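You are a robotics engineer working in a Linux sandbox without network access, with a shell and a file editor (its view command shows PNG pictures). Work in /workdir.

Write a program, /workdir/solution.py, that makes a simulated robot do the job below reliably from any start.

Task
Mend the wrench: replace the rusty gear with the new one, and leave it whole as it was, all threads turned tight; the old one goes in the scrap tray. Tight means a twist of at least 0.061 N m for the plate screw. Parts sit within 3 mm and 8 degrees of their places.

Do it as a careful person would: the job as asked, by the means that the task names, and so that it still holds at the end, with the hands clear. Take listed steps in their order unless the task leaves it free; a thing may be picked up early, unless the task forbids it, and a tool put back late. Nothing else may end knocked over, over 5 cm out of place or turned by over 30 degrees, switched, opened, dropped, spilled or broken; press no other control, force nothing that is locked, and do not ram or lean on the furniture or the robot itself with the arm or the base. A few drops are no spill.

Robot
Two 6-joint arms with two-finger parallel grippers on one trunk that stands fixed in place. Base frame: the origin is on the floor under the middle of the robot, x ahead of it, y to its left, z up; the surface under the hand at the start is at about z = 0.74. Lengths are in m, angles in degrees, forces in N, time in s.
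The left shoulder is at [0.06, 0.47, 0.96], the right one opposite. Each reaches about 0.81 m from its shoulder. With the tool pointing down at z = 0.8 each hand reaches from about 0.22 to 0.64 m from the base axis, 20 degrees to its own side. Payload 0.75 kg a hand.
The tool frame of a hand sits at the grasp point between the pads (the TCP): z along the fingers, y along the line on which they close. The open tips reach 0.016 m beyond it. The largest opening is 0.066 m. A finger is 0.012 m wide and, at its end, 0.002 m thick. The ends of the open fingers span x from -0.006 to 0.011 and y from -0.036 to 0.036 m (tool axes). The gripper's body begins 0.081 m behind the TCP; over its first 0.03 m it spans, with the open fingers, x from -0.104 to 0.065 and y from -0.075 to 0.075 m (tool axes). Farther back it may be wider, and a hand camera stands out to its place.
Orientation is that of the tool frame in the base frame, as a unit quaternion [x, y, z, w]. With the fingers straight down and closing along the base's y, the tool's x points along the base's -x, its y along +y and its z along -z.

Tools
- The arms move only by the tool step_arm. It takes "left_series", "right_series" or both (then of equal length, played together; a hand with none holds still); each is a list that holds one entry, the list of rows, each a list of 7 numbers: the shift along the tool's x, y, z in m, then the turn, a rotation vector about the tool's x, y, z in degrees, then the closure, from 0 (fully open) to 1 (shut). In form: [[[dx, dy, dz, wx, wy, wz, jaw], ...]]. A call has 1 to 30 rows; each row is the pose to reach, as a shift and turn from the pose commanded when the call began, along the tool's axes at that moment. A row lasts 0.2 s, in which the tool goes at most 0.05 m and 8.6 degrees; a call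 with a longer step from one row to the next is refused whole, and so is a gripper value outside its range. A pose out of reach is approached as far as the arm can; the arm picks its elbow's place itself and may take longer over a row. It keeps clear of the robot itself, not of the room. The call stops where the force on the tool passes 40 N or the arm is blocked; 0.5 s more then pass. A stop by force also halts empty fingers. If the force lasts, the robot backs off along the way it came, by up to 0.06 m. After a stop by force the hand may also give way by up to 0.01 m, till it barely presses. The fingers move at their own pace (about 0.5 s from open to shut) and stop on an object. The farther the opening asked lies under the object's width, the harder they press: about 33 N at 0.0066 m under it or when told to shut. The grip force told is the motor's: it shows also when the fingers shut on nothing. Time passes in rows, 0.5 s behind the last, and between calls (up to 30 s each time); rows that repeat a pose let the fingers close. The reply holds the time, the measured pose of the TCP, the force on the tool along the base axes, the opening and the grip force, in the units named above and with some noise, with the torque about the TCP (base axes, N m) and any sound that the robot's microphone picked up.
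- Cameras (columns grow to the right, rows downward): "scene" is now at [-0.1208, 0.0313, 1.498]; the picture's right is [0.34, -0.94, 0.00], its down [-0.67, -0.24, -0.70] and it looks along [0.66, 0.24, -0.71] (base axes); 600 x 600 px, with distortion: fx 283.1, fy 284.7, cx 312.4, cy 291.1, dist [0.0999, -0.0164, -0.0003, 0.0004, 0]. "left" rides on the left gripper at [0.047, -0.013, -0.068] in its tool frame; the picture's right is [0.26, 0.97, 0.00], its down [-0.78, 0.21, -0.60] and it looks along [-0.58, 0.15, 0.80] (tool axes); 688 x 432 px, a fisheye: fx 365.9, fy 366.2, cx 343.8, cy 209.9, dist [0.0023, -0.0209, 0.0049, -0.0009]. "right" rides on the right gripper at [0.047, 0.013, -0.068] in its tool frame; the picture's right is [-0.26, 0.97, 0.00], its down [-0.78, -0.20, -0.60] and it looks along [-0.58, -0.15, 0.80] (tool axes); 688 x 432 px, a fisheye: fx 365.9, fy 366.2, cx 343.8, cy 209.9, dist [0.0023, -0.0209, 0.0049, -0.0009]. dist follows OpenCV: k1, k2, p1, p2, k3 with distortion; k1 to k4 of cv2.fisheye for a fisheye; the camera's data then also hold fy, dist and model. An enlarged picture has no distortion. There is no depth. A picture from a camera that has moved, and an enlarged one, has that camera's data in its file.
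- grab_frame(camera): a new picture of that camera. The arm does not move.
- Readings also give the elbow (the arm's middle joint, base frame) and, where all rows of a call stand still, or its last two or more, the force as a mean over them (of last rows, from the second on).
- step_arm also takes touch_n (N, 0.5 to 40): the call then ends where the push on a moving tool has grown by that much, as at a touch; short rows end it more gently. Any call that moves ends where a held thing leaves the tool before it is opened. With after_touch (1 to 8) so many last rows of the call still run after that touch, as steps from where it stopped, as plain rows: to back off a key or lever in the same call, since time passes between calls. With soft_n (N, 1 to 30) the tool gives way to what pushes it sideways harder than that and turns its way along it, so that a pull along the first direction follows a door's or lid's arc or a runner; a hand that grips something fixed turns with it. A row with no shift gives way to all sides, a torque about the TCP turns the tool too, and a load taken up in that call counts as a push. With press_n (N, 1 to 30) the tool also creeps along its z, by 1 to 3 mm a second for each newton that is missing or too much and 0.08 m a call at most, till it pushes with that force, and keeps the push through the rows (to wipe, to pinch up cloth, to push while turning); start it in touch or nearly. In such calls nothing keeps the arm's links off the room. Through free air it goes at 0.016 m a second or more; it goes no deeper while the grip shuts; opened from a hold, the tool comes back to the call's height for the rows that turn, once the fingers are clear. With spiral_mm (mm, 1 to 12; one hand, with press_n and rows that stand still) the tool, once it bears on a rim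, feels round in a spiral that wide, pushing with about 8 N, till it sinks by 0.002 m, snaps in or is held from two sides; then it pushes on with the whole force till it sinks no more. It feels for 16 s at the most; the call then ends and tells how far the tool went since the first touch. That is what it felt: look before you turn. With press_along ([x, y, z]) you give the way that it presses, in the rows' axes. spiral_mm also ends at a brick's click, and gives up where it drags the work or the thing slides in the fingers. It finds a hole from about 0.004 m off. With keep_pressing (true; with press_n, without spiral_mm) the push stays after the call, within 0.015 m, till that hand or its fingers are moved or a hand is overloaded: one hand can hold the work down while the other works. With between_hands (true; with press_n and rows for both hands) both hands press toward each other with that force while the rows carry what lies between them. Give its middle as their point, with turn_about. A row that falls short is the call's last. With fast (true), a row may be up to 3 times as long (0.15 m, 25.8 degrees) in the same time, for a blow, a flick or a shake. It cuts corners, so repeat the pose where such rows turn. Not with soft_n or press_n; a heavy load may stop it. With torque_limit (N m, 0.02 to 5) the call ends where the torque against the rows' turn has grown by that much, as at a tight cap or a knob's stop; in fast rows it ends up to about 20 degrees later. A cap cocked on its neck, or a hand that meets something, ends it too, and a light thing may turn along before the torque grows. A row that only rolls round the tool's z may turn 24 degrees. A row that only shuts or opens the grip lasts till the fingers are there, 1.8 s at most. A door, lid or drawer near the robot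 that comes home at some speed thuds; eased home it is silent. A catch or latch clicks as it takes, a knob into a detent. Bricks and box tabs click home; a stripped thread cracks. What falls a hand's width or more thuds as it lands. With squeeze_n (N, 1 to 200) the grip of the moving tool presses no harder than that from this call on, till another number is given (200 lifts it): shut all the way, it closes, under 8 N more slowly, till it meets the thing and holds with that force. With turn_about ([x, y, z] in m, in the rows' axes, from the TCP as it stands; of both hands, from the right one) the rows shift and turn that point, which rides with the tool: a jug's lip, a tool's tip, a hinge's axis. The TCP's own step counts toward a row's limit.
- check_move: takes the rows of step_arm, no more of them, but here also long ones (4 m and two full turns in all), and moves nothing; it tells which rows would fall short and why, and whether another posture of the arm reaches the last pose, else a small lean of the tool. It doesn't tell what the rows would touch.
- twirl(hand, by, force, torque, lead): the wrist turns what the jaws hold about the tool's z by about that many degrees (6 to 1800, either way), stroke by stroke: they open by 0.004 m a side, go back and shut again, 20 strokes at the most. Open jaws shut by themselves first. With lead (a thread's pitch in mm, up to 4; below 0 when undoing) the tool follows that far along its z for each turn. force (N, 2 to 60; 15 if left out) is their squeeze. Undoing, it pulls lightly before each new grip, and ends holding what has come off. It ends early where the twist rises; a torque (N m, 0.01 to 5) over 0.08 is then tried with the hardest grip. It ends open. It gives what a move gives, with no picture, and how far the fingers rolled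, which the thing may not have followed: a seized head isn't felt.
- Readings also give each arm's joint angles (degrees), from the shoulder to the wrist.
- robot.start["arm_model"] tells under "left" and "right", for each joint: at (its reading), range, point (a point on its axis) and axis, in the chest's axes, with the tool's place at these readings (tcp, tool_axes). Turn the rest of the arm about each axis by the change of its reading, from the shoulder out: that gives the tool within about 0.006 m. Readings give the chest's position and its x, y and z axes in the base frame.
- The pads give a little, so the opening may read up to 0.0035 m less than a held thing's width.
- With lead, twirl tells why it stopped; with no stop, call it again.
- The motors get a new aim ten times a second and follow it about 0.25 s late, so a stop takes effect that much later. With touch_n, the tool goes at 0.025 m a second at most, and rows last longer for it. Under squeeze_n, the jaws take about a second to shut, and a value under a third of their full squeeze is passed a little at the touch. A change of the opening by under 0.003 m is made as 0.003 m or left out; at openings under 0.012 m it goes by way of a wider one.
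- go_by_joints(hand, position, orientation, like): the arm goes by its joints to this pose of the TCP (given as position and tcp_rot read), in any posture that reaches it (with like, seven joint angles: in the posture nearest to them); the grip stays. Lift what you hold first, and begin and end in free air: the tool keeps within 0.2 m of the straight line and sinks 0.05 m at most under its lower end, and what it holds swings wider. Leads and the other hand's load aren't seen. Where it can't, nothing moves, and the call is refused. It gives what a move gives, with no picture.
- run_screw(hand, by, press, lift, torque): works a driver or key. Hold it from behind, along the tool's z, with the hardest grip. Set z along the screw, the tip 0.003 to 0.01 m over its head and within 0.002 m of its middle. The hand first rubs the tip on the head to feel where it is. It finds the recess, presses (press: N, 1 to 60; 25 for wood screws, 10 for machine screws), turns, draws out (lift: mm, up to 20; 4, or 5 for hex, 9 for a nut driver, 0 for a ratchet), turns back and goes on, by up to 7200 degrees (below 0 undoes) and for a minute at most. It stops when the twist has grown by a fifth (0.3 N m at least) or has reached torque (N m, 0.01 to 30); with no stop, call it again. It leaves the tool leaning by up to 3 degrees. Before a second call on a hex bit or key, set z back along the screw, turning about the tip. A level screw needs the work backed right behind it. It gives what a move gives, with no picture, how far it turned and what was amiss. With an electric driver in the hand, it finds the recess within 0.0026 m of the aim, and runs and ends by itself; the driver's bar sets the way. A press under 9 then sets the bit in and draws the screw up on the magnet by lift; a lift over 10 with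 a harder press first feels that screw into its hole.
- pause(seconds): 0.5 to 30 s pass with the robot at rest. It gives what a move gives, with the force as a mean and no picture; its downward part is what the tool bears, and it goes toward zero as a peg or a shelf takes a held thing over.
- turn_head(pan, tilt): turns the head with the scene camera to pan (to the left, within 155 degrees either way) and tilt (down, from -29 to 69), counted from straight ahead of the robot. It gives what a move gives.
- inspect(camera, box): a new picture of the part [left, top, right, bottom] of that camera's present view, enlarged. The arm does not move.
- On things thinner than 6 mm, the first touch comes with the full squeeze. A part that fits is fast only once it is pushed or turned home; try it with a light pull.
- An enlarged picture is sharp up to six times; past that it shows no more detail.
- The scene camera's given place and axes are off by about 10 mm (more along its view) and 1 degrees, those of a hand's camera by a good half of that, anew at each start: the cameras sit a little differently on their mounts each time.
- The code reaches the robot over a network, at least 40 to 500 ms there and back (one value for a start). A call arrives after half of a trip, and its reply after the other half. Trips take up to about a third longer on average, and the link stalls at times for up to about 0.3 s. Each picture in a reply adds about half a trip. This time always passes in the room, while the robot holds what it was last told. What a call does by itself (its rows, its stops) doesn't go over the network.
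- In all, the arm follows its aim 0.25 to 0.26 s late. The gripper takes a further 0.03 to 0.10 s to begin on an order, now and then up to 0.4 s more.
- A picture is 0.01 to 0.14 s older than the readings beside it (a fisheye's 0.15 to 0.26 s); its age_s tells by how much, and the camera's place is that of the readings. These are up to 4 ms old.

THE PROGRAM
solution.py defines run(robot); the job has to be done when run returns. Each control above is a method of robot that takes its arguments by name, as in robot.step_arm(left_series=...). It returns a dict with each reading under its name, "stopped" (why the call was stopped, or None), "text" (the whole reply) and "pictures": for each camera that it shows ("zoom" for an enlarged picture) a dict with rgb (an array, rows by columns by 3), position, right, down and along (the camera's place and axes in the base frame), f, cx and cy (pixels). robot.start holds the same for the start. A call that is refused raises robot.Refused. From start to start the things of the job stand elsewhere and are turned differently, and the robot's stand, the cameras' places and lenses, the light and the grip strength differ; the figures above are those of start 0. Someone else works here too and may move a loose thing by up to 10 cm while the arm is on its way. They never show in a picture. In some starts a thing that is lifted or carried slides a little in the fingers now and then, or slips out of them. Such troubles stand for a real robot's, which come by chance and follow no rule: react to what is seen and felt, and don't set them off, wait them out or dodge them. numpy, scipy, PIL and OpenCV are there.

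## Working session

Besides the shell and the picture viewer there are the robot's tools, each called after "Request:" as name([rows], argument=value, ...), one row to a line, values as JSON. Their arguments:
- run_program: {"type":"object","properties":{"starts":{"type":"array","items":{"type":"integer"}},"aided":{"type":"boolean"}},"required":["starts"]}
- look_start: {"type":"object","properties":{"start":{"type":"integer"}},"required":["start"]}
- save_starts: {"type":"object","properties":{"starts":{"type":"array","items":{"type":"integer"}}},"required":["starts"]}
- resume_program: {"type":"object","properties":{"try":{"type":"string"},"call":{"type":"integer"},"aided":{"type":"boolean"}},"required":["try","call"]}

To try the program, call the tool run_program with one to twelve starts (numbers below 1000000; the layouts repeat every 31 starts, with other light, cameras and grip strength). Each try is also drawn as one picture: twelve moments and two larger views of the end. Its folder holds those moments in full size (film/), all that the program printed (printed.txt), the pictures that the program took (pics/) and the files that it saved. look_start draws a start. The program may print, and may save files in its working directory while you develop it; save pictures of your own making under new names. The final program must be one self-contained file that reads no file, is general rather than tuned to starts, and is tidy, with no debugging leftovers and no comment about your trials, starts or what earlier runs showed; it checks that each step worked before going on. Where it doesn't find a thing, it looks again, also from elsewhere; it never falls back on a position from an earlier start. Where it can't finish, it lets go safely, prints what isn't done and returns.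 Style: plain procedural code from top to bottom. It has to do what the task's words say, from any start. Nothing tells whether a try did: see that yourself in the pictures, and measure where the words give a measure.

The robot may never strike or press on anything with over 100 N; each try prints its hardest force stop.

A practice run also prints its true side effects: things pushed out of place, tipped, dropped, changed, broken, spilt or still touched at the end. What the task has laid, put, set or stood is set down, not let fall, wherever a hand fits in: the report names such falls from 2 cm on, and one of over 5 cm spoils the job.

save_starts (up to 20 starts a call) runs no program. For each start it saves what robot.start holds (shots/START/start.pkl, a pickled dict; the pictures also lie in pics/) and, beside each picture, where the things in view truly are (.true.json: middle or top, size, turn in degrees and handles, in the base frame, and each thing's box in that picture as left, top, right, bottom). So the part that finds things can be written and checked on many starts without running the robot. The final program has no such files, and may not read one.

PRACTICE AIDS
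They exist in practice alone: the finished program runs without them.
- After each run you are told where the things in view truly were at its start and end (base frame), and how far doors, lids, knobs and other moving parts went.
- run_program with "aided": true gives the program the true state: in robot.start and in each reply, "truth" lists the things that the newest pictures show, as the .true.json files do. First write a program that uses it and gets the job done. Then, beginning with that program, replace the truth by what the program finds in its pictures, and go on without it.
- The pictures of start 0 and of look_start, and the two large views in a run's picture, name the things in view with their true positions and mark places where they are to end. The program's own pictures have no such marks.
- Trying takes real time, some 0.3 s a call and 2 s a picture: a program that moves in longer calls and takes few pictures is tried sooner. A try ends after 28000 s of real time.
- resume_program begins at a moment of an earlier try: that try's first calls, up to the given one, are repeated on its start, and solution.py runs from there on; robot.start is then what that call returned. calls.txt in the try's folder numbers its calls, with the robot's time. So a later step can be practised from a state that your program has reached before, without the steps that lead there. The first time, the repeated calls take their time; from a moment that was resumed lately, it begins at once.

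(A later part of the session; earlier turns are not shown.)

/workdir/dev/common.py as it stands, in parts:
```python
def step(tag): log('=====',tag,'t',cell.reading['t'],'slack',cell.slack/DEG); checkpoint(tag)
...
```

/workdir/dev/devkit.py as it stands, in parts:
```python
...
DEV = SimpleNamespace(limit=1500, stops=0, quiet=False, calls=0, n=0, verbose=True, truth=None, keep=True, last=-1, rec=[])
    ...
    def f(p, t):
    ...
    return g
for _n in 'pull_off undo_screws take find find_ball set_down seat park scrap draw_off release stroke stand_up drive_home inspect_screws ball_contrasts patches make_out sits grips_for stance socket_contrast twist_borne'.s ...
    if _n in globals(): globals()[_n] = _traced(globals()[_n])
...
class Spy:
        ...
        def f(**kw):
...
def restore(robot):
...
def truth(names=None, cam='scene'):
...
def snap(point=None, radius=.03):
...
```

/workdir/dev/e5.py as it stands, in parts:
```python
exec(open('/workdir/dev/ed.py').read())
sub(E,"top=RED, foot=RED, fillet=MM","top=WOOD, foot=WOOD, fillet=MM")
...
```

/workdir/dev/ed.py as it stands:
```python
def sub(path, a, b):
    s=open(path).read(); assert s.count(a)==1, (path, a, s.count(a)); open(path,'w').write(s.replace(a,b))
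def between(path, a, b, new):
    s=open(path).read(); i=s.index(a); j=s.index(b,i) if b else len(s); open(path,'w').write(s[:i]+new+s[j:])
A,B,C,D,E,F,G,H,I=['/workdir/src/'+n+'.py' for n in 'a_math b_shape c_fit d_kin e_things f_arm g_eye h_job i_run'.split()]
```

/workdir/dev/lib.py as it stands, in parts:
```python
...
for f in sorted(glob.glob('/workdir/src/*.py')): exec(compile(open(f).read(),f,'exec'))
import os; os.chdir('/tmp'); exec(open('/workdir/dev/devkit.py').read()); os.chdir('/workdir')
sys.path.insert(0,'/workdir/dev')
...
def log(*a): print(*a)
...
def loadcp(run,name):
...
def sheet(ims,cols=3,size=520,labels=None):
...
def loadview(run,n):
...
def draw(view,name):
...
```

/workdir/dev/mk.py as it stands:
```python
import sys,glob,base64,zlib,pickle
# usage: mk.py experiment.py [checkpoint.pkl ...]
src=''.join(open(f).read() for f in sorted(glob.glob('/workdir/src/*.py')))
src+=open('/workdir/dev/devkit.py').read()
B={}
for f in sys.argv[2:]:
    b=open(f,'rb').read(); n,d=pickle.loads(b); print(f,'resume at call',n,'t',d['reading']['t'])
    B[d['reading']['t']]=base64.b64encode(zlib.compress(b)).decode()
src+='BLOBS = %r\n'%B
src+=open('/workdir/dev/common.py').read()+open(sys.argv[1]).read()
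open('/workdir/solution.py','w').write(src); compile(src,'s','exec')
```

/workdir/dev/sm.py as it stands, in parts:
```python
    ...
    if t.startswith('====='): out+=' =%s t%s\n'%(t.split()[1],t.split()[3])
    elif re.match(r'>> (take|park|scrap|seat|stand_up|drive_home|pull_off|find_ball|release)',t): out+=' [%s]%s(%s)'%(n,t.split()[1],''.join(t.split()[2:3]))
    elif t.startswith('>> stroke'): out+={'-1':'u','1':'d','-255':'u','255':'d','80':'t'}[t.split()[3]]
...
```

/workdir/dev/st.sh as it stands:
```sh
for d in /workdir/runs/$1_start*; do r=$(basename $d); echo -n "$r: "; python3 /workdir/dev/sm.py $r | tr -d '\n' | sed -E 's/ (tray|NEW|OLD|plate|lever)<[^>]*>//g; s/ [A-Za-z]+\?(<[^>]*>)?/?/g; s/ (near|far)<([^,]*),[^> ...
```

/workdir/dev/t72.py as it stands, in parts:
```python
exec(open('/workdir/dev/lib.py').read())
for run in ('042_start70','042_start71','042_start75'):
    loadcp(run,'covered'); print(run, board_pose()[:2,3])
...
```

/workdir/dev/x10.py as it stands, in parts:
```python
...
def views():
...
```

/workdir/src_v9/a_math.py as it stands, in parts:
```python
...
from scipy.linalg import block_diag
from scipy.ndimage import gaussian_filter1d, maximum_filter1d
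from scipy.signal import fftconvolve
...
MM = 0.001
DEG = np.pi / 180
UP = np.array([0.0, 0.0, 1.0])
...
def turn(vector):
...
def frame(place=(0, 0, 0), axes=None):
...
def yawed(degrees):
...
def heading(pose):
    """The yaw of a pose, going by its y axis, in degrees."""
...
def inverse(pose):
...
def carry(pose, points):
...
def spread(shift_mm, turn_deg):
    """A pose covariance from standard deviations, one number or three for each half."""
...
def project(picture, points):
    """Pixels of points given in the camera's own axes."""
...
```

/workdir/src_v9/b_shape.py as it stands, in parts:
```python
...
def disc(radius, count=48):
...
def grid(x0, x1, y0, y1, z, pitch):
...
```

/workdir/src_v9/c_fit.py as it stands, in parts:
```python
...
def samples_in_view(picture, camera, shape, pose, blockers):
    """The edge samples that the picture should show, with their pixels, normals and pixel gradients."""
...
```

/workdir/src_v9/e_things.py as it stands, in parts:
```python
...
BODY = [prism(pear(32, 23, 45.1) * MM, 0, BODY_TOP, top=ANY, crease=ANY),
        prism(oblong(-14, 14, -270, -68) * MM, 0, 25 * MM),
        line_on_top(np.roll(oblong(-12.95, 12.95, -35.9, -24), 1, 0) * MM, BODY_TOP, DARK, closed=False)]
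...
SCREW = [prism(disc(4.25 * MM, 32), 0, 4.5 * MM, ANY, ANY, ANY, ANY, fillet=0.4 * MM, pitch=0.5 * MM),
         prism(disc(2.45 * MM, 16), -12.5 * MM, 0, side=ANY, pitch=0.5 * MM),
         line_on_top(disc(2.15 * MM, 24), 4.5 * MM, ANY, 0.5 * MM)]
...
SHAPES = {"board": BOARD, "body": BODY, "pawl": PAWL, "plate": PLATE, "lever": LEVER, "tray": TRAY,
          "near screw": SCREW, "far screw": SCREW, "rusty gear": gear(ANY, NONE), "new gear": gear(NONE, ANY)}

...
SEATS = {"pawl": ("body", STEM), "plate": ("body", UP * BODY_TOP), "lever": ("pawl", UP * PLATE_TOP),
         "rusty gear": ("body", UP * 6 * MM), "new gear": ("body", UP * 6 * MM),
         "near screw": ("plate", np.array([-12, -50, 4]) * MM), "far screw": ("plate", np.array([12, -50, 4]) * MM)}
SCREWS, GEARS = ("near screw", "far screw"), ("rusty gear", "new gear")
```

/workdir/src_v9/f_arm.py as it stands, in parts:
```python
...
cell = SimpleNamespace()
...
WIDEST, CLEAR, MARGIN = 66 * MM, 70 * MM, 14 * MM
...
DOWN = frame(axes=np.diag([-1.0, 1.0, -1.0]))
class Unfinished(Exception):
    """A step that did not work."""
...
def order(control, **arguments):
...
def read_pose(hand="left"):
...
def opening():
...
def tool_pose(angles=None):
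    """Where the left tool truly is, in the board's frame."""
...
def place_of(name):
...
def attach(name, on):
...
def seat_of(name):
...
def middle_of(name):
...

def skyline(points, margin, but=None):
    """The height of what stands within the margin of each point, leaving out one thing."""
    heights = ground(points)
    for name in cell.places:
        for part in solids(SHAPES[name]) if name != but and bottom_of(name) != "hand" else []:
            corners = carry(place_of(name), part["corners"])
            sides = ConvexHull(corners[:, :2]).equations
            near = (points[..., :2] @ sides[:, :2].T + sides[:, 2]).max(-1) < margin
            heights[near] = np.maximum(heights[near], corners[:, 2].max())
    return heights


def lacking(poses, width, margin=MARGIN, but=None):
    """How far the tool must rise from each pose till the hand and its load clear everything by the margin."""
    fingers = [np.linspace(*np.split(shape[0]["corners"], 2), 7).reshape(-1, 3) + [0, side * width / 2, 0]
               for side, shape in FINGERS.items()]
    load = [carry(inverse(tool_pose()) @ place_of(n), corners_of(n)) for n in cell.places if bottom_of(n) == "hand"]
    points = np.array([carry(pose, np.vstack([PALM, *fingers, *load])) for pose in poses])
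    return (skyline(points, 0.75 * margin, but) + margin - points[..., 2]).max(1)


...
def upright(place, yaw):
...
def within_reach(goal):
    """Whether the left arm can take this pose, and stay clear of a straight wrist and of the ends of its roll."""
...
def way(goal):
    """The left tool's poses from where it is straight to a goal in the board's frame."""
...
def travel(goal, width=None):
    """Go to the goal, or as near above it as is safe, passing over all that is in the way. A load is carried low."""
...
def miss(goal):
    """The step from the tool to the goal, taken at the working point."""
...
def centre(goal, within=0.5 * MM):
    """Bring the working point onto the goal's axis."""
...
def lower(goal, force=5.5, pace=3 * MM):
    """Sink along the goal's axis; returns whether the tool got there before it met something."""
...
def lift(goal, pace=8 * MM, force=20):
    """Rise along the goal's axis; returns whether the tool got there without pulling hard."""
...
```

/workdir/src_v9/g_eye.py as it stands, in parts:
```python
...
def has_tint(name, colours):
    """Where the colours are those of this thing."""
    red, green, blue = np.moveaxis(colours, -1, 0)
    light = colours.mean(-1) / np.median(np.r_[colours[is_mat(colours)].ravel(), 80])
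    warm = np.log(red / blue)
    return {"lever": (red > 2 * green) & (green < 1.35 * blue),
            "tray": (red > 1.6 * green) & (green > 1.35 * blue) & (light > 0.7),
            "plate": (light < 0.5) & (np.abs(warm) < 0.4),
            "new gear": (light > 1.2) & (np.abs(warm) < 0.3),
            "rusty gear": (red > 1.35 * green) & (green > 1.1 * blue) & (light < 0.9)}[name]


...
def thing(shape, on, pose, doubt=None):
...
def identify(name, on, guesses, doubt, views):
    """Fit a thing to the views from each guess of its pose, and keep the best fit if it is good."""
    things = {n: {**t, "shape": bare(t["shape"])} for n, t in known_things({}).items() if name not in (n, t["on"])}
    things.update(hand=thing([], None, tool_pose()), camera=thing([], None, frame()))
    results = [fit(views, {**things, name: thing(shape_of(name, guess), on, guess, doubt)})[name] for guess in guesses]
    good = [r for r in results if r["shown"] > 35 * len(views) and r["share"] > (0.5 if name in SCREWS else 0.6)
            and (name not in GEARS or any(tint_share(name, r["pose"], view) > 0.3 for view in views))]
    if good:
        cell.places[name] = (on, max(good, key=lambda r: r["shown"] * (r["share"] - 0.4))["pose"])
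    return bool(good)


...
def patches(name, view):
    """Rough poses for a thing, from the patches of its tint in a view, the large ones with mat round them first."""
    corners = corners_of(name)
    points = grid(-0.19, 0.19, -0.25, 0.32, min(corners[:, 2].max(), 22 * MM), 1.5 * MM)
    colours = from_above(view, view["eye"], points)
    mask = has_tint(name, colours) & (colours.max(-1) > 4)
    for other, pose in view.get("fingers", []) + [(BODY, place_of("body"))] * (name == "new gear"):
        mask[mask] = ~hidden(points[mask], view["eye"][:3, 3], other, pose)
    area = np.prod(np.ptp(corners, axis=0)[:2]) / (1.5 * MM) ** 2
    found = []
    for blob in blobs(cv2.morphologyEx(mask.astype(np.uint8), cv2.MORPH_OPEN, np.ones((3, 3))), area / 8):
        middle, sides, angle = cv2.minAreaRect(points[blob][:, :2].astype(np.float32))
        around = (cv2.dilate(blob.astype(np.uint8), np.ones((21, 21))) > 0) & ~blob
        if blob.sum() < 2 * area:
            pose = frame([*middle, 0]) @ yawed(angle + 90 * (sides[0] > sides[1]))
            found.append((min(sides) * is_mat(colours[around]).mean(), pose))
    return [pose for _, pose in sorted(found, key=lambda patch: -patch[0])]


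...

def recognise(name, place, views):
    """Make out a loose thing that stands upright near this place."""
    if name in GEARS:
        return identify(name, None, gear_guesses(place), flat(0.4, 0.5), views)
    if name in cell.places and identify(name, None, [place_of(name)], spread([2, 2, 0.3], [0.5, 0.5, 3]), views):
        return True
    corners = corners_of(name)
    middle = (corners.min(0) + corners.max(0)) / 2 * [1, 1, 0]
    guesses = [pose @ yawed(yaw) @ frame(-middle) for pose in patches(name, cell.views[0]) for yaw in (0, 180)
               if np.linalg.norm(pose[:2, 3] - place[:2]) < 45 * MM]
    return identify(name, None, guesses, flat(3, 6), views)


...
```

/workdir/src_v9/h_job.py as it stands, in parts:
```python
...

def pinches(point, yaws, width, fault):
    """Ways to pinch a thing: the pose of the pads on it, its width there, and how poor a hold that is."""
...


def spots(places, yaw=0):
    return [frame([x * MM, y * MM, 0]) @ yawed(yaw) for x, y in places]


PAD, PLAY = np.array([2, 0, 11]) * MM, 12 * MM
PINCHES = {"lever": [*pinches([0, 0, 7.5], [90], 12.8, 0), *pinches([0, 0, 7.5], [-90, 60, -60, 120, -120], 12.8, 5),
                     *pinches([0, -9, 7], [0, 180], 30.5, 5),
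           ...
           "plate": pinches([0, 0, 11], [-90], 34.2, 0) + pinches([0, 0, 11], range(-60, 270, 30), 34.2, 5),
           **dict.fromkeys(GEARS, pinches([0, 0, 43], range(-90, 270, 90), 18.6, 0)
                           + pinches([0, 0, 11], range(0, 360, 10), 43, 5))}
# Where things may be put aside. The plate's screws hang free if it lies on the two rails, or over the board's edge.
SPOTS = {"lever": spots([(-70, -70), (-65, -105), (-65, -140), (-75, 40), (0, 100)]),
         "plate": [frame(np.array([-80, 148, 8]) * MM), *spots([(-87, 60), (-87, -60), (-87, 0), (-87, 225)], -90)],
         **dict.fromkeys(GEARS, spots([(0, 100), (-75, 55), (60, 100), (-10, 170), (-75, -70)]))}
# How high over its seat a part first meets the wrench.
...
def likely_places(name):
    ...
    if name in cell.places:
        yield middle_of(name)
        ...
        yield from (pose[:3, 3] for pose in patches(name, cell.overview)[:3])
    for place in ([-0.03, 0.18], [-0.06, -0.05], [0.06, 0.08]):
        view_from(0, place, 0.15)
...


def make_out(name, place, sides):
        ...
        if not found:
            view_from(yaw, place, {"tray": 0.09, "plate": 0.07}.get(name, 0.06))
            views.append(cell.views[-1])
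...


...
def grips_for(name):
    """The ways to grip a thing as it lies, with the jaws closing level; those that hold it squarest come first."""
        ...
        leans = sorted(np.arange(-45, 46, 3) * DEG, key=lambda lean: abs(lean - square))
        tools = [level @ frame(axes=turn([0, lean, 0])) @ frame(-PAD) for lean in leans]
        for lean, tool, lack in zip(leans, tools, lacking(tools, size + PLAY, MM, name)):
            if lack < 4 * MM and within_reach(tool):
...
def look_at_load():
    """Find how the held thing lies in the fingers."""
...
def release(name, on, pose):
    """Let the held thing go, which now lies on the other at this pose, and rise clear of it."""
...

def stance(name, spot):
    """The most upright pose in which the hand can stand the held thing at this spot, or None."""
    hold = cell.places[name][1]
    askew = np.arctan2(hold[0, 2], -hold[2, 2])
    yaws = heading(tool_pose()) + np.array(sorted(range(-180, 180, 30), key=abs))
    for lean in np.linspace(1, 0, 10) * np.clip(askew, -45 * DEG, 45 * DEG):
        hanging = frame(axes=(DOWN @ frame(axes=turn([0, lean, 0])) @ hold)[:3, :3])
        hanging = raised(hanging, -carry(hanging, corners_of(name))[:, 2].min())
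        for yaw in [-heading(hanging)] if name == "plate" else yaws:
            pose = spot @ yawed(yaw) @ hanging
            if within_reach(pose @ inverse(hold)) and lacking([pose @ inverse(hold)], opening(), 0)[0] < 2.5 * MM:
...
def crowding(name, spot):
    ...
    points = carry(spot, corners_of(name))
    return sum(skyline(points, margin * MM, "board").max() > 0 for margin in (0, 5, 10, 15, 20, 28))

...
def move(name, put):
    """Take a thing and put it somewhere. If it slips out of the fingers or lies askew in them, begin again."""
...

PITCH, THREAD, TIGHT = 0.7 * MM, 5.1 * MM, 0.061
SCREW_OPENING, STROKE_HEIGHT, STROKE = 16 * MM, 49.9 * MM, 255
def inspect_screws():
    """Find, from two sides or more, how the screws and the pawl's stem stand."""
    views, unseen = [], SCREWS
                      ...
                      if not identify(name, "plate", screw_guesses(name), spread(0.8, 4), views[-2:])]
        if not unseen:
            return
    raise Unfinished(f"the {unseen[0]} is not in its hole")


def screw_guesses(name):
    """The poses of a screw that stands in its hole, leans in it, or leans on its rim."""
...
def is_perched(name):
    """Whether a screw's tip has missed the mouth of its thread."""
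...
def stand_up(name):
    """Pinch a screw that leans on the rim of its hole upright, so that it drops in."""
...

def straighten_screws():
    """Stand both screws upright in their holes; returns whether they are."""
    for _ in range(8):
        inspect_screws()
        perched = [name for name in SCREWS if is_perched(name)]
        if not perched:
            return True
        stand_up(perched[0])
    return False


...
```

```bash
cd /workdir; cat > /tmp/e1.py <<'E'
exec(open('/workdir/dev/ed.py').read())
sub(G,'''            "plate": (light < 0.5) & (np.abs(warm) < 0.4),
''','''            **dict.fromkeys(("plate", *SCREWS), (light < 0.6) & (np.abs(warm) < 0.4)),
''')
sub(G,'''    area = np.prod(np.ptp(corners, axis=0)[:2]) / (1.5 * MM) ** 2
''','''    area = np.prod(np.ptp(corners, axis=0)[[0, 2 if name in SCREWS else 1]]) / (1.5 * MM) ** 2
''')
sub(G,'''def recognise(name, place, views):
    """Make out a loose thing that stands upright near this place."""
''','''def edge_field(view, blur):
    """The edges of a view as complex numbers: their strength, up to 1, and twice the angle of their normals."""
    shade = cv2.GaussianBlur(np.log(view["rgb"].mean(2) + 12), (0, 0), 1.2)
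    square = (np.gradient(shade, axis=1) + 1j * np.gradient(shade, axis=0)) ** 2
    return gaussian_filter(square / (np.abs(square) + 0.03 ** 2), blur)


def stray_guesses(place, views):
    """The poses near this place at which a screw, on its side or on its head, best matches the edges in the views."""
    points = grid(-0.04, 0.04, -0.04, 0.04, 0, MM) + [*place[:2], 0]
    points[..., 2] = skyline(points, 0, SCREWS)
    rests = [*(yawed(yaw) @ LYING for yaw in range(0, 360, 15)), frame(UP * 4.5 * MM) @ DOWN]
    scores, middle = np.zeros((len(rests), *points.shape[:2])), points.mean((0, 1))
    for view in views:
        field, back = edge_field(view, 2), inverse(view["eye"])
        for score, rest in zip(scores, rests):
            pose = frame(middle) @ rest
            seen = samples_in_view(view, view["eye"], SCREW, pose, [(SCREW, pose)])
            for point, normal in list(zip(seen["points"], seen["normals"]))[::2] if seen else []:
                pixels = project(view, carry(back, points + point - middle)).round().astype(int)
                column, row = np.clip(pixels, 0, np.array(field.shape[::-1]) - 1).transpose(2, 0, 1)
                score += np.real(field[row, column] / complex(*normal) ** 2) / np.sqrt(len(seen["points"]))
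    peaks = np.argwhere(scores == maximum_filter(scores, (3, 5, 5)))
    return [frame(points[i, j]) @ rests[k] for k, i, j in sorted(peaks, key=lambda peak: -scores[tuple(peak)])[:12]]


def recognise(name, place, views):
    """Make out a loose thing that rests near this place in its usual way."""
    if name in SCREWS:
        return identify(name, None, stray_guesses(place, views), spread([1, 1, 0.3], [2, 2, 8]), views)
''')
sub(A,'from scipy.ndimage import gaussian_filter1d, maximum_filter1d','from scipy.ndimage import gaussian_filter, gaussian_filter1d, maximum_filter, maximum_filter1d')
sub(E,'''SCREWS, GEARS = ("near screw", "far screw"), ("rusty gear", "new gear")
''','''SCREWS, GEARS = ("near screw", "far screw"), ("rusty gear", "new gear")
# A screw on its side, with its head toward +x.
LYING = frame(UP * 4.2 * MM, turn([0, 81 * DEG, 0]))
''')
sub(F,'''def skyline(points, margin, but=None):
    """The height of what stands within the margin of each point, leaving out one thing."""''','''def skyline(points, margin, but=()):
    """The height of what stands within the margin of each point, leaving out some things."""''')
sub(F,'if name != but and bottom_of','if name not in but and bottom_of')
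sub(F,'margin=MARGIN, but=None):','margin=MARGIN, but=()):')
sub(H,'lacking(tools, size + PLAY, MM, name)','lacking(tools, size + PLAY, MM, [name])')
sub(H,'skyline(points, margin * MM, "board")','skyline(points, margin * MM, ["board"])')
sub(G,'r["share"] > (0.5 if name in SCREWS else 0.6)','r["share"] > (0.5 if on == "plate" else 0.6)')
E
python3 /tmp/e1.py; cat > dev/t73.py <<'E'
exec(open('/workdir/dev/lib.py').read())
ims=[]
for run,ns,place in (('042_start75',(376,380,384,389),(-47,150)),('042_start77',(381,385,389,394),(-30,60))):
    loadcp(run,'lever'); cell.places['plate']=(None,frame([-.08,-.2,0]))
    V=[loadview(run,n) for n in ns]
    for v in V: patches('near screw',v[0])
    for i in range(3):
        cell.views=V[i+1]; views=[V[i][-1],V[i+1][-1]]; t=time.time()
        cell.places['near screw']=(None,frame([0,-.3,0]))
        if recognise('near screw',np.array(place)*MM,views): 
            for v in views:
                im=draw(v,'near screw'); c=project(v,carry(inverse(v['eye']),middle_of('near screw'))).astype(int); c=np.clip(c,70,np.array(im.shape[1::-1])-70); ims.append(im[c[1]-70:c[1]+70,c[0]-70:c[0]+70])
        print('%.1fs'%(time.time()-t))
sheet(ims,6,240)
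E
python3 dev/t73.py | sed 's/array//g'
```

```text
>> patches near screw  
<< patches [([-49.75, 153.5 , 180.  ]), ([-61.  , 121.25,  90.  ]), ([ -10.75, -115.  ,  180.  ]), ([-94.75, 164.  ,  90.  ]), ([-97., 176.,  90.]), ([-11.5, -88. , 180. ]), ([-39.25,  16.25,  90.  ]), ([-97., 104.,  90.]), ([   0.5, -136. ,  180. ]), ([ 23., 215., 180.])]
>> patches near screw  
<< patches [([ -17.5, -223. ,    0. ]), ([-50.5, 152. ,  90. ]), ([32.75, 16.25, 90.  ]), ([-58.75, 122.75,  90.  ]), ([  92.  , -201.25,   90.  ]), ([  21.5, -221.5,  180. ]), ([  23. , -227.5,  180. ]), ([ 23.  , 191.75, 180.  ]), ([  1.25, -54.25,   0.  ])]
>> patches near screw  
<< patches [([-52., 152.,  90.]), ([ -19.75, -222.25,  180.  ]), ([-37.  ,  16.25,  90.  ]), ([ 34.25,  16.25, 180.  ]), ([ -56.5, -245.5,  180. ]), ([-34.  ,  91.25, 180.  ]), ([-2.68, -7.29, 95.19])]
>> patches near screw  
<< patches [([-48.25, 155.  , 180.  ])]
identify near screw True 12 guesses 0.9s [0 1 3 2] [81. 29.  6.  3.] [ -49.87  152.85    4.11   83.41   43.74 -100.83] 91%/159
1.2s
identify near screw True 12 guesses 0.9s [0 5 8 3] [76. 23.  6.  2.] [ -49.94  152.79    4.14   82.08   42.74 -101.71] 87%/162
1.2s
identify near screw True 12 guesses 1.0s [0 7 5 3] [72. 19. 11.  7.] [ -49.93  152.95    4.04   84.83   44.02 -100.31] 87%/154
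1.2s
>> patches near screw  
<< patches [([ -11.5, -163. ,  180. ]), ([ -10., -148.,  180.]), ([ -10. , -122.5,  180. ]), ([-100.,  164.,   90.]), ([-10.  , -97.75, 180.  ]), ([-86.5, 164. , 180. ]), ([ 23.  , 191.75, 180.  ]), ([ 23. , 210.5, 180. ])]
>> patches near screw  
<< patches [([ -18.25, -224.5 ,  180.  ]), ([-22.  ,  47.75, 180.  ]), ([-33.69,  16.97,  66.8 ]), ([  92.75, -202.75,   90.  ]), ([  23. , -227.5,  180. ]), ([ 23.  , 182.75, 180.  ]), ([ 23., 194., 180.]), ([  3.5, -53.5, 180. ])]
>> patches near screw  
<< patches [([ -19.  , -222.25,  180.  ]), ([-35.5,  15.5,  90. ]), ([35. , 15.5, 90. ]), ([-23.5,  50. , 180. ]), ([-62.5 ,  52.25, 180.  ])]
>> patches near screw  
<< patches [([-60.25,  56.75,  90.  ]), ([184.25, 188.  ,  90.  ]), ([-55. , 105.5,  90. ])]
identify near screw False 12 guesses 0.9s [0 3 2 5] [33. 19.  7.  4.] [-22.65  49.14   4.54   0.16 179.76  -0.68] 100%/55
1.1s
identify near screw True 12 guesses 1.0s [0 3 4 2] [39.  7.  3. -6.] [ -22.82   49.26    4.61   -0.86 -179.8     0.62] 89%/79
1.2s
identify near screw False 12 guesses 1.0s [2 0 1 8] [22. 11.  9. -7.] [ -22.86   49.06    4.44   -0.05 -179.93    1.01] 76%/60
1.2s
```

```bash
cd /workdir; cat > /tmp/e2.py <<'E'
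exec(open('/workdir/dev/ed.py').read())
sub(G,'(light < 0.6) & (np.abs(warm) < 0.4)','(light < 0.5) & (np.abs(warm) < 0.4)')
sub(G,'''    for other, pose in view.get("fingers", []) + [(BODY, place_of("body"))] * (name == "new gear"):
''','''    alike = {"new gear": ["body"], **dict.fromkeys(SCREWS, set(cell.places) - set(SCREWS))}.get(name, [])
    for other, pose in view.get("fingers", []) + [(SHAPES[n], place_of(n)) for n in alike]:
''')
sub(H,'''           **dict.fromkeys(GEARS, pinches([0, 0, 43]''','''           **dict.fromkeys(SCREWS, [(pinch @ frame(axes=turn([0, -slant * DEG, 0])), width, fault) for slant in (42, 50)
                                    for pinch, width, fault in pinches([0, 0, 2.2], range(0, 360, 5), 7, slant / 100)]),
           **dict.fromkeys(GEARS, pinches([0, 0, 43]''')
sub(H,'''         **dict.fromkeys(GEARS, spots([(0, 100)''','''         **dict.fromkeys(SCREWS, spots([(-5, 110), (-70, 45), (-65, -140)], -155)),
         **dict.fromkeys(GEARS, spots([(0, 100)''')
sub(H,'for place in ([-0.03, 0.18], [-0.06, -0.05], [0.06, 0.08]):','for place in ([-0.03, 0.18], [-0.06, -0.05], [0.06, 0.08], [0.07, -0.08]):')
sub(H,'{"tray": 0.09, "plate": 0.07}.get(name, 0.06)','{"tray": 0.09, "plate": 0.07, **dict.fromkeys(SCREWS, 0.045)}.get(name, 0.06)')
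sub(H,'''def stance(name, spot):
    """The most upright pose in which the hand can stand the held thing at this spot, or None."""
    hold = cell.places[name][1]
    askew = np.arctan2(hold[0, 2], -hold[2, 2])
''','''def stance(name, spot):
    """The most upright pose (for a screw, the flattest) in which the hand can put its load at this spot, or None."""
    hold = cell.places[name][1]
    askew = np.arctan2(hold[0, 2], -hold[2, 2])
    askew -= np.sign(askew) * np.arccos(LYING[2, 2]) * (name in SCREWS)
''')
sub(H,'''        for yaw in [-heading(hanging)] if name == "plate" else yaws:
''','''        lengthwise = np.arctan2(hanging[1, 2], hanging[0, 2]) / DEG
        for yaw in [-heading(hanging)] if name == "plate" else [-lengthwise] if name in SCREWS else yaws:
''')
sub(H,'''    """Find, from two sides or more, how the screws and the pawl's stem stand."""''','''    """Find, from two sides or more, how the screws and the pawl's stem stand; returns the screws that are missing."""''')
sub(H,'''        if not unseen:
            return
    raise Unfinished(f"the {unseen[0]} is not in its hole")
''','''        if not unseen:
            break
    if len(views) < 2:
        raise Unfinished("the plate is not on the wrench")
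    return unseen
''')
sub(H,'''def straighten_screws():
    """Stand both screws upright in their holes; returns whether they are."""
    for _ in range(8):
        inspect_screws()
        perched = [name for name in SCREWS if is_perched(name)]
        if not perched:
            return True
        stand_up(perched[0])
    return False
''','''def stick_in(name):
    """Stand the held screw in its hole, feeling round for the way in; returns whether it went in."""
    def goal(height, aside=(0, 0)):
        tool = inverse(cell.places[name][1])
        return frame([*aside, height]) @ seat_of(name) @ yawed(20 - heading(tool)) @ tool

    travel(upright([*tool_pose()[:2, 3], 0.09], heading(tool_pose())))
    travel(upright([*seat_of(name)[:2, 3], 0.09], 20))
    for aside in np.vstack([[0, 0], disc(1.2 * MM, 6), disc(2.2 * MM, 8)]):
        if not look_at_load() or not within_reach(goal(0)):
            return False
        if np.linalg.norm(miss(goal(SHANK))[3:]) > 5 * DEG:
            travel(goal(SHANK))
            lower(goal(SHANK + 5 * MM))
            look_at_load()
        lower(goal(SHANK + 2.5 * MM, aside))
        centre(goal(0, aside), 0.4 * MM)
        lower(goal(THREAD, aside), force=4.5, pace=2 * MM)
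        if miss(goal(SHANK))[2] > 2.5 * MM:
            release(name, "plate", frame(SEATS[name][1] + UP * THREAD))
            return True
        lift(goal(SHANK + 4 * MM))
    return False


def straighten_screws():
    """Stand both screws upright in their holes, fetching any that has fallen out; returns whether they are."""
    for _ in range(10):
        missing = inspect_screws()
        perched = [name for name in SCREWS if is_perched(name)]
        if missing:
            attach(missing[0], None)
            move(missing[0], stick_in)
        elif perched:
            stand_up(perched[0])
        else:
            return True
    return False
''')
sub(H,'PITCH, THREAD, TIGHT = 0.7 * MM, 5.1 * MM, 0.061','PITCH, THREAD, SHANK, TIGHT = 0.7 * MM, 5.1 * MM, 12.5 * MM, 0.061')
sub('/workdir/dev/devkit.py',"socket_contrast twist_borne'","socket_contrast twist_borne stick_in'")
sub('/workdir/dev/sm.py',"find_ball|release)","find_ball|release|stick_in)")
E
python3 /tmp/e2.py; cat >> dev/common.py <<'E'
def rejoin(robot, calls):
    """Carry on from a moment that has no checkpoint of its own."""
    restore(robot); DEV.calls=calls; DEV.limit=calls+900; cell.reading=robot.start; cell.jaw['left']=1-min(opening()/WIDEST,1); cell.trim=np.zeros(3)
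    r=order('step_arm',left_series=[[[0,0,-.01,0,0,0,cell.jaw['left']],[.01,0,-.02,0,0,0,cell.jaw['left']],[-.01,0,-.01,0,0,0,cell.jaw['left']]]],touch_n=.5)
    assert r['stopped']; cell.command['left']=read_pose(); cell.slack*=0
def guarded(f,*a):
    try: return f(*a)
    except Exception as e:
        import traceback; log(traceback.format_exc()); print('FAILED', DEV.calls, repr(e)); truth(); snap(); return 'failed'
E
cat > dev/t74.py <<'E'
exec(open('/workdir/dev/lib.py').read())
def log(*a): pass
for run in ('042_start70','042_start75'):
    loadcp(run,'covered'); print(run)
    for xy in ((-5,110),(-70,45),(-65,-140),(81,-102),(-50,153),(-23,50)):
        s=''; t=time.time()
        for yaw in range(-155,205,45):
            cell.places['near screw']=(None,frame([*np.array(xy)*MM,0])@yawed(yaw)@LYING)
            try: s+=' %d:%.1f'%(yaw,grips_for('near screw')[0]['fault'])
            except Unfinished: s+=' %d:--'%yaw
        print(xy,s,'%.1fs'%((time.time()-t)/8))
E
python3 dev/t74.py; python3 dev/t73.py | sed 's/array//g' | grep "<< patches" | cut -c1-200
```

```text
042_start70
(-5, 110)  -155:0.4 -110:5.5 -65:5.5 -20:0.4 25:6.5 70:6.5 115:2.5 160:3.5 1.3s
(-70, 45)  -155:0.4 -110:0.4 -65:2.5 -20:3.5 25:0.4 70:0.4 115:4.5 160:0.5 1.4s
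(-65, -140)  -155:0.4 -110:9.5 -65:9.5 -20:9.5 25:2.5 70:2.5 115:32.4 160:0.4 1.8s
(81, -102)  -155:-- -110:16.5 -65:14.5 -20:14.5 25:-- 70:0.4 115:7.5 160:5.5 1.3s
(-50, 153)  -155:0.4 -110:2.5 -65:2.5 -20:1.5 25:5.5 70:1.5 115:5.5 160:7.5 1.3s
(-23, 50)  -155:0.4 -110:13.5 -65:4.5 -20:13.5 25:17.5 70:1.5 115:3.5 160:0.5 1.4s
042_start75
(-5, 110)  -155:0.4 -110:5.5 -65:5.5 -20:0.5 25:6.5 70:6.5 115:0.5 160:3.5 1.4s
(-70, 45)  -155:0.4 -110:0.4 -65:2.5 -20:3.5 25:0.4 70:0.4 115:2.5 160:0.5 1.3s
(-65, -140)  -155:-- -110:15.5 -65:13.5 -20:14.5 25:-- 70:2.5 115:0.5 160:0.4 1.4s
(81, -102)  -155:-- -110:-- -65:-- -20:-- 25:-- 70:-- 115:32.4 160:-- 1.3s
(-50, 153)  -155:0.4 -110:2.5 -65:2.5 -20:1.5 25:5.5 70:1.5 115:1.5 160:7.5 1.4s
(-23, 50)  -155:0.4 -110:12.5 -65:3.5 -20:12.5 25:17.5 70:1.5 115:0.5 160:0.5 1.4s
<< patches [([-49.75, 153.5 ,  90.  ]), ([-40.75,  34.25,  90.  ]), ([ 23.  , 211.25, 180.  ])]
<< patches [([-50.5, 152. ,  90. ]), ([ -19.75, -219.25,   90.  ]), ([  89.75, -202.  ,   90.  ]), ([-59.5, 120.5,  90. ])]
<< patches [([ -19.75, -220.  ,   90.  ]), ([-52. , 153.5, 180. ]), ([ -56.5, -247. ,  180. ]), ([-86.5,  24.5,  90. ]), ([-34.  ,  91.25, 180.  ])]
<< patches [([-49. , 153.5,  90. ])]
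<< patches [([-58.  ,  55.25, 180.  ]), ([-34.75,  53.75,  90.  ]), ([  38., -175.,  180.])]
<< patches [([ -20.5, -220. ,   90. ]), ([-22.75,  50.  , 180.  ]), ([-49.1 , 117.79,  95.71]), ([-31.,  17., 180.]), ([  92.75, -203.5 ,   90.  ]), ([-28.  ,  97.25, 180.  ])]
<< patches [([-73.  , 121.25, 180.  ]), ([-75.25,  98.  ,  90.  ]), ([-23.5,  48.5, 180. ]), ([ -19.75, -220.75,   90.  ]), ([-62.5 ,  52.25, 180.  ]), ([-31.,  17., 180.])]
<< patches []
```

```bash
cd /workdir; cat > /tmp/e3.py <<'E'
exec(open('/workdir/dev/ed.py').read())
sub(G,'''    area = np.prod(np.ptp(corners, axis=0)[[0, 2''','''    if name in SCREWS:
        mask[mask] = skyline(points[mask], 4 * MM, SCREWS) <= 0
    area = np.prod(np.ptp(corners, axis=0)[[0, 2''')
sub(H,'''def spots(places''','''def end_pinches(height, length):
    """Ways to pinch a thing that lies on its side by its two ends."""
    return [(yawed(yaw) @ frame(UP * height * MM, turn([tilt * DEG, 0, 0])), length * MM, 50)
            for yaw in (-90, 90) for tilt in (-90, 90)]


def spots(places''')
between(H,'PINCHES = {','# Where things may','''PINCHES = {"lever": (pinches([0, 0, 7.5], [90], 12.8, 0) + pinches([0, 0, 7.5], [-90, 60, -60, 120, -120], 12.8, 5)
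                     + pinches([0, -9, 7], [0, 180], 30.5, 5) + end_pinches(6.5, 12.5)),
           "plate": pinches([0, 0, 11], [-90], 34.2, 0) + pinches([0, 0, 11], range(-60, 270, 30), 34.2, 5),
           **dict.fromkeys(SCREWS, pinches([0, 0, 2.2], range(0, 360, 6), 7, 0, slant=42)
                           + pinches([0, 0, 2.2], range(0, 360, 6), 7, 0.5, slant=50) + end_pinches(-4, 16)),
           **dict.fromkeys(GEARS, pinches([0, 0, 43], range(-90, 270, 90), 18.6, 0)
                           + pinches([0, 0, 11], range(0, 360, 10), 43, 5))}
''')
between(H,'def pinches(point','def end_pinches','''def pinches(point, yaws, width, fault, slant=0):
    """Ways to pinch a thing: the pose of the pads on it, its width there, and how poor a hold that is."""
    slanted = frame(axes=turn([0, -slant * DEG, 0]))
    return [(upright(np.array(point) * MM, yaw) @ slanted, width * MM, fault) for yaw in yaws]


''')
sub(H,'spots([(-5, 110), (-70, 45), (-65, -140)], -155)','spots([(-70, 45), (-5, 110), (-60, 215)], -155)')
sub(H,'''        tools = [level @ frame(axes=turn([0, lean, 0])) @ frame(-PAD) for lean in leans]
''','''        tools = [level @ frame(axes=turn([0, lean, 0])) @ frame([5 * MM * min(lean, 0), 0, 0] - PAD) for lean in leans]
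''')
E
python3 /tmp/e3.py; sed -i 's/for xy in .*/for xy in ((-60,215),(-65,-140),(81,-102),(45,-50),(-35,-55),(-140,50),(130,0)):/' dev/t74.py; python3 dev/t74.py; python3 dev/t73.py | sed 's/array//g' | grep "<< patches" | cut -c1-200
```

```text
042_start70
(-60, 215)  -155:0.0 -110:0.0 -65:0.0 -20:6.5 25:6.5 70:0.0 115:5.5 160:7.5 1.5s
(-65, -140)  -155:0.0 -110:9.5 -65:9.5 -20:9.5 25:2.5 70:2.5 115:31.0 160:0.0 1.8s
(81, -102)  -155:56.0 -110:16.5 -65:14.5 -20:14.5 25:55.0 70:0.0 115:8.5 160:5.5 1.3s
(45, -50)  -155:14.5 -110:7.5 -65:8.5 -20:7.5 25:1.5 70:0.5 115:53.0 160:6.5 1.3s
(-35, -55)  -155:0.0 -110:8.5 -65:53.0 -20:-- 25:11.5 70:-- 115:56.0 160:0.0 1.3s
(-140, 50)  -155:0.0 -110:0.0 -65:2.5 -20:3.5 25:0.5 70:0.5 115:36.0 160:0.5 2.3s
(130, 0)  -155:6.5 -110:8.5 -65:10.5 -20:10.5 25:9.5 70:0.0 115:0.0 160:6.5 1.3s
042_start75
(-60, 215)  -155:0.5 -110:0.0 -65:0.0 -20:6.5 25:6.5 70:0.0 115:1.5 160:10.5 2.0s
(-65, -140)  -155:55.0 -110:15.5 -65:13.5 -20:14.5 25:55.0 70:2.5 115:0.5 160:0.0 1.4s
(81, -102)  -155:-- -110:-- -65:-- -20:-- 25:-- 70:-- 115:38.0 160:-- 1.2s
(45, -50)  -155:-- -110:18.5 -65:-- -20:14.5 25:-- 70:2.5 115:-- 160:6.5 1.3s
(-35, -55)  -155:0.0 -110:-- -65:53.0 -20:-- 25:11.5 70:-- 115:55.0 160:0.0 1.2s
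(-140, 50)  -155:0.0 -110:0.0 -65:2.5 -20:3.5 25:0.5 70:0.5 115:4.5 160:1.5 1.4s
(130, 0)  -155:60.0 -110:58.0 -65:18.5 -20:17.5 25:60.0 70:60.0 115:0.0 160:29.0 1.2s
<< patches [([-49.75, 153.5 ,  90.  ]), ([-40.75,  34.25,  90.  ])]
<< patches [([-50.5, 152. ,  90. ]), ([-59.5, 120.5,  90. ])]
<< patches [([-52. , 153.5, 180. ]), ([-86.5,  24.5,  90. ]), ([-34.  ,  91.25, 180.  ])]
<< patches [([-49. , 153.5,  90. ])]
<< patches [([-58.  ,  55.25, 180.  ]), ([-34.75,  53.75,  90.  ]), ([  38., -175.,  180.])]
<< patches [([-22.75,  50.  , 180.  ]), ([-44.46, 118.43,  75.96]), ([-28.  ,  97.25, 180.  ])]
<< patches [([-71.5, 123.5,  90. ]), ([-74.5,  96.5,  90. ]), ([-23.5,  48.5, 180. ]), ([-62.5 ,  52.25, 180.  ])]
<< patches []
```

```bash
cd /workdir; cat > dev/x30.py <<'E'
def run(robot):
    rejoin(robot, 677)
    print(guarded(straighten_screws)); step('in'); truth()
E
python3 dev/mk.py dev/x30.py runs/042_start71/cp_covered.pkl; sed -n '676,679p' runs/042_start71/calls.txt | cut -c1-100
```

```text
runs/042_start71/cp_covered.pkl resume at call 613 t 955.0
676 1087.3 s grab_frame
677 1087.5 s inspect
678 1093.4 s grab_frame
679 1093.7 s grab_frame
```

Request:
resume_program(try="042_start71", call=677, aided=true)

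```text
start 71: the program ran to its end; ended at 1657 s after 377 calls; force stops 0; side effects: none; picture: runs/043_start71/film.png
truly, at the start (base frame, m): gear middle [0.327, 0.16, 0.779], turned -102.0 degrees; ratchet cover plate middle [0.415, 0.07, 0.786], turned -90.0 degrees; plate screw middle [0.403, 0.038, 0.78], turned -90.0 degrees; plate screw middle [0.427, 0.038, 0.78], turned -90.0 degrees; red reversing lever middle [0.415, 0.05, 0.791], turned -90.0 degrees; rusty gear middle [0.415, 0.088, 0.785], turned -90.0 degrees; scrap tray top [0.49, 0.303, 0.756], turned -90.0 degrees; wrench body middle [0.415, -0.031, 0.766], turned -90.0 degrees; yellow t-handle hex key middle [0.47, -0.277, 0.811], turned -90.0 degrees; blue work board middle [0.45, 0.018, 0.767], turned -90.0 degrees; scrap tray middle [0.49, 0.303, 0.766], turned -90.0 degrees
truly, at the end (base frame, m): ratchet pawl middle [0.415, 0.059, 0.776], turned -90.0 degrees; gear middle [0.415, 0.088, 0.785], turned -90.0 degrees; ratchet cover plate middle [0.414, 0.07, 0.786], turned -91.0 degrees; plate screw middle [0.403, 0.038, 0.785], turned 84.0 degrees; plate screw middle [0.427, 0.039, 0.785], turned 98.0 degrees; red reversing lever middle [0.346, 0.009, 0.758], turned -89.0 degrees; rusty gear middle [0.491, 0.303, 0.783], turned 0.0 degrees; scrap tray top [0.49, 0.303, 0.756], turned -90.0 degrees; wrench body middle [0.415, -0.03, 0.766], turned -90.0 degrees; blue work board middle [0.45, 0.018, 0.767], turned -90.0 degrees; yellow t-handle hex key middle [0.47, -0.277, 0.811], turned -90.0 degrees; scrap tray middle [0.49, 0.303, 0.766], turned -90.0 degrees; wrench leaflet middle [0.767, 0.056, 0.873], turned -81.0 degrees
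True
```

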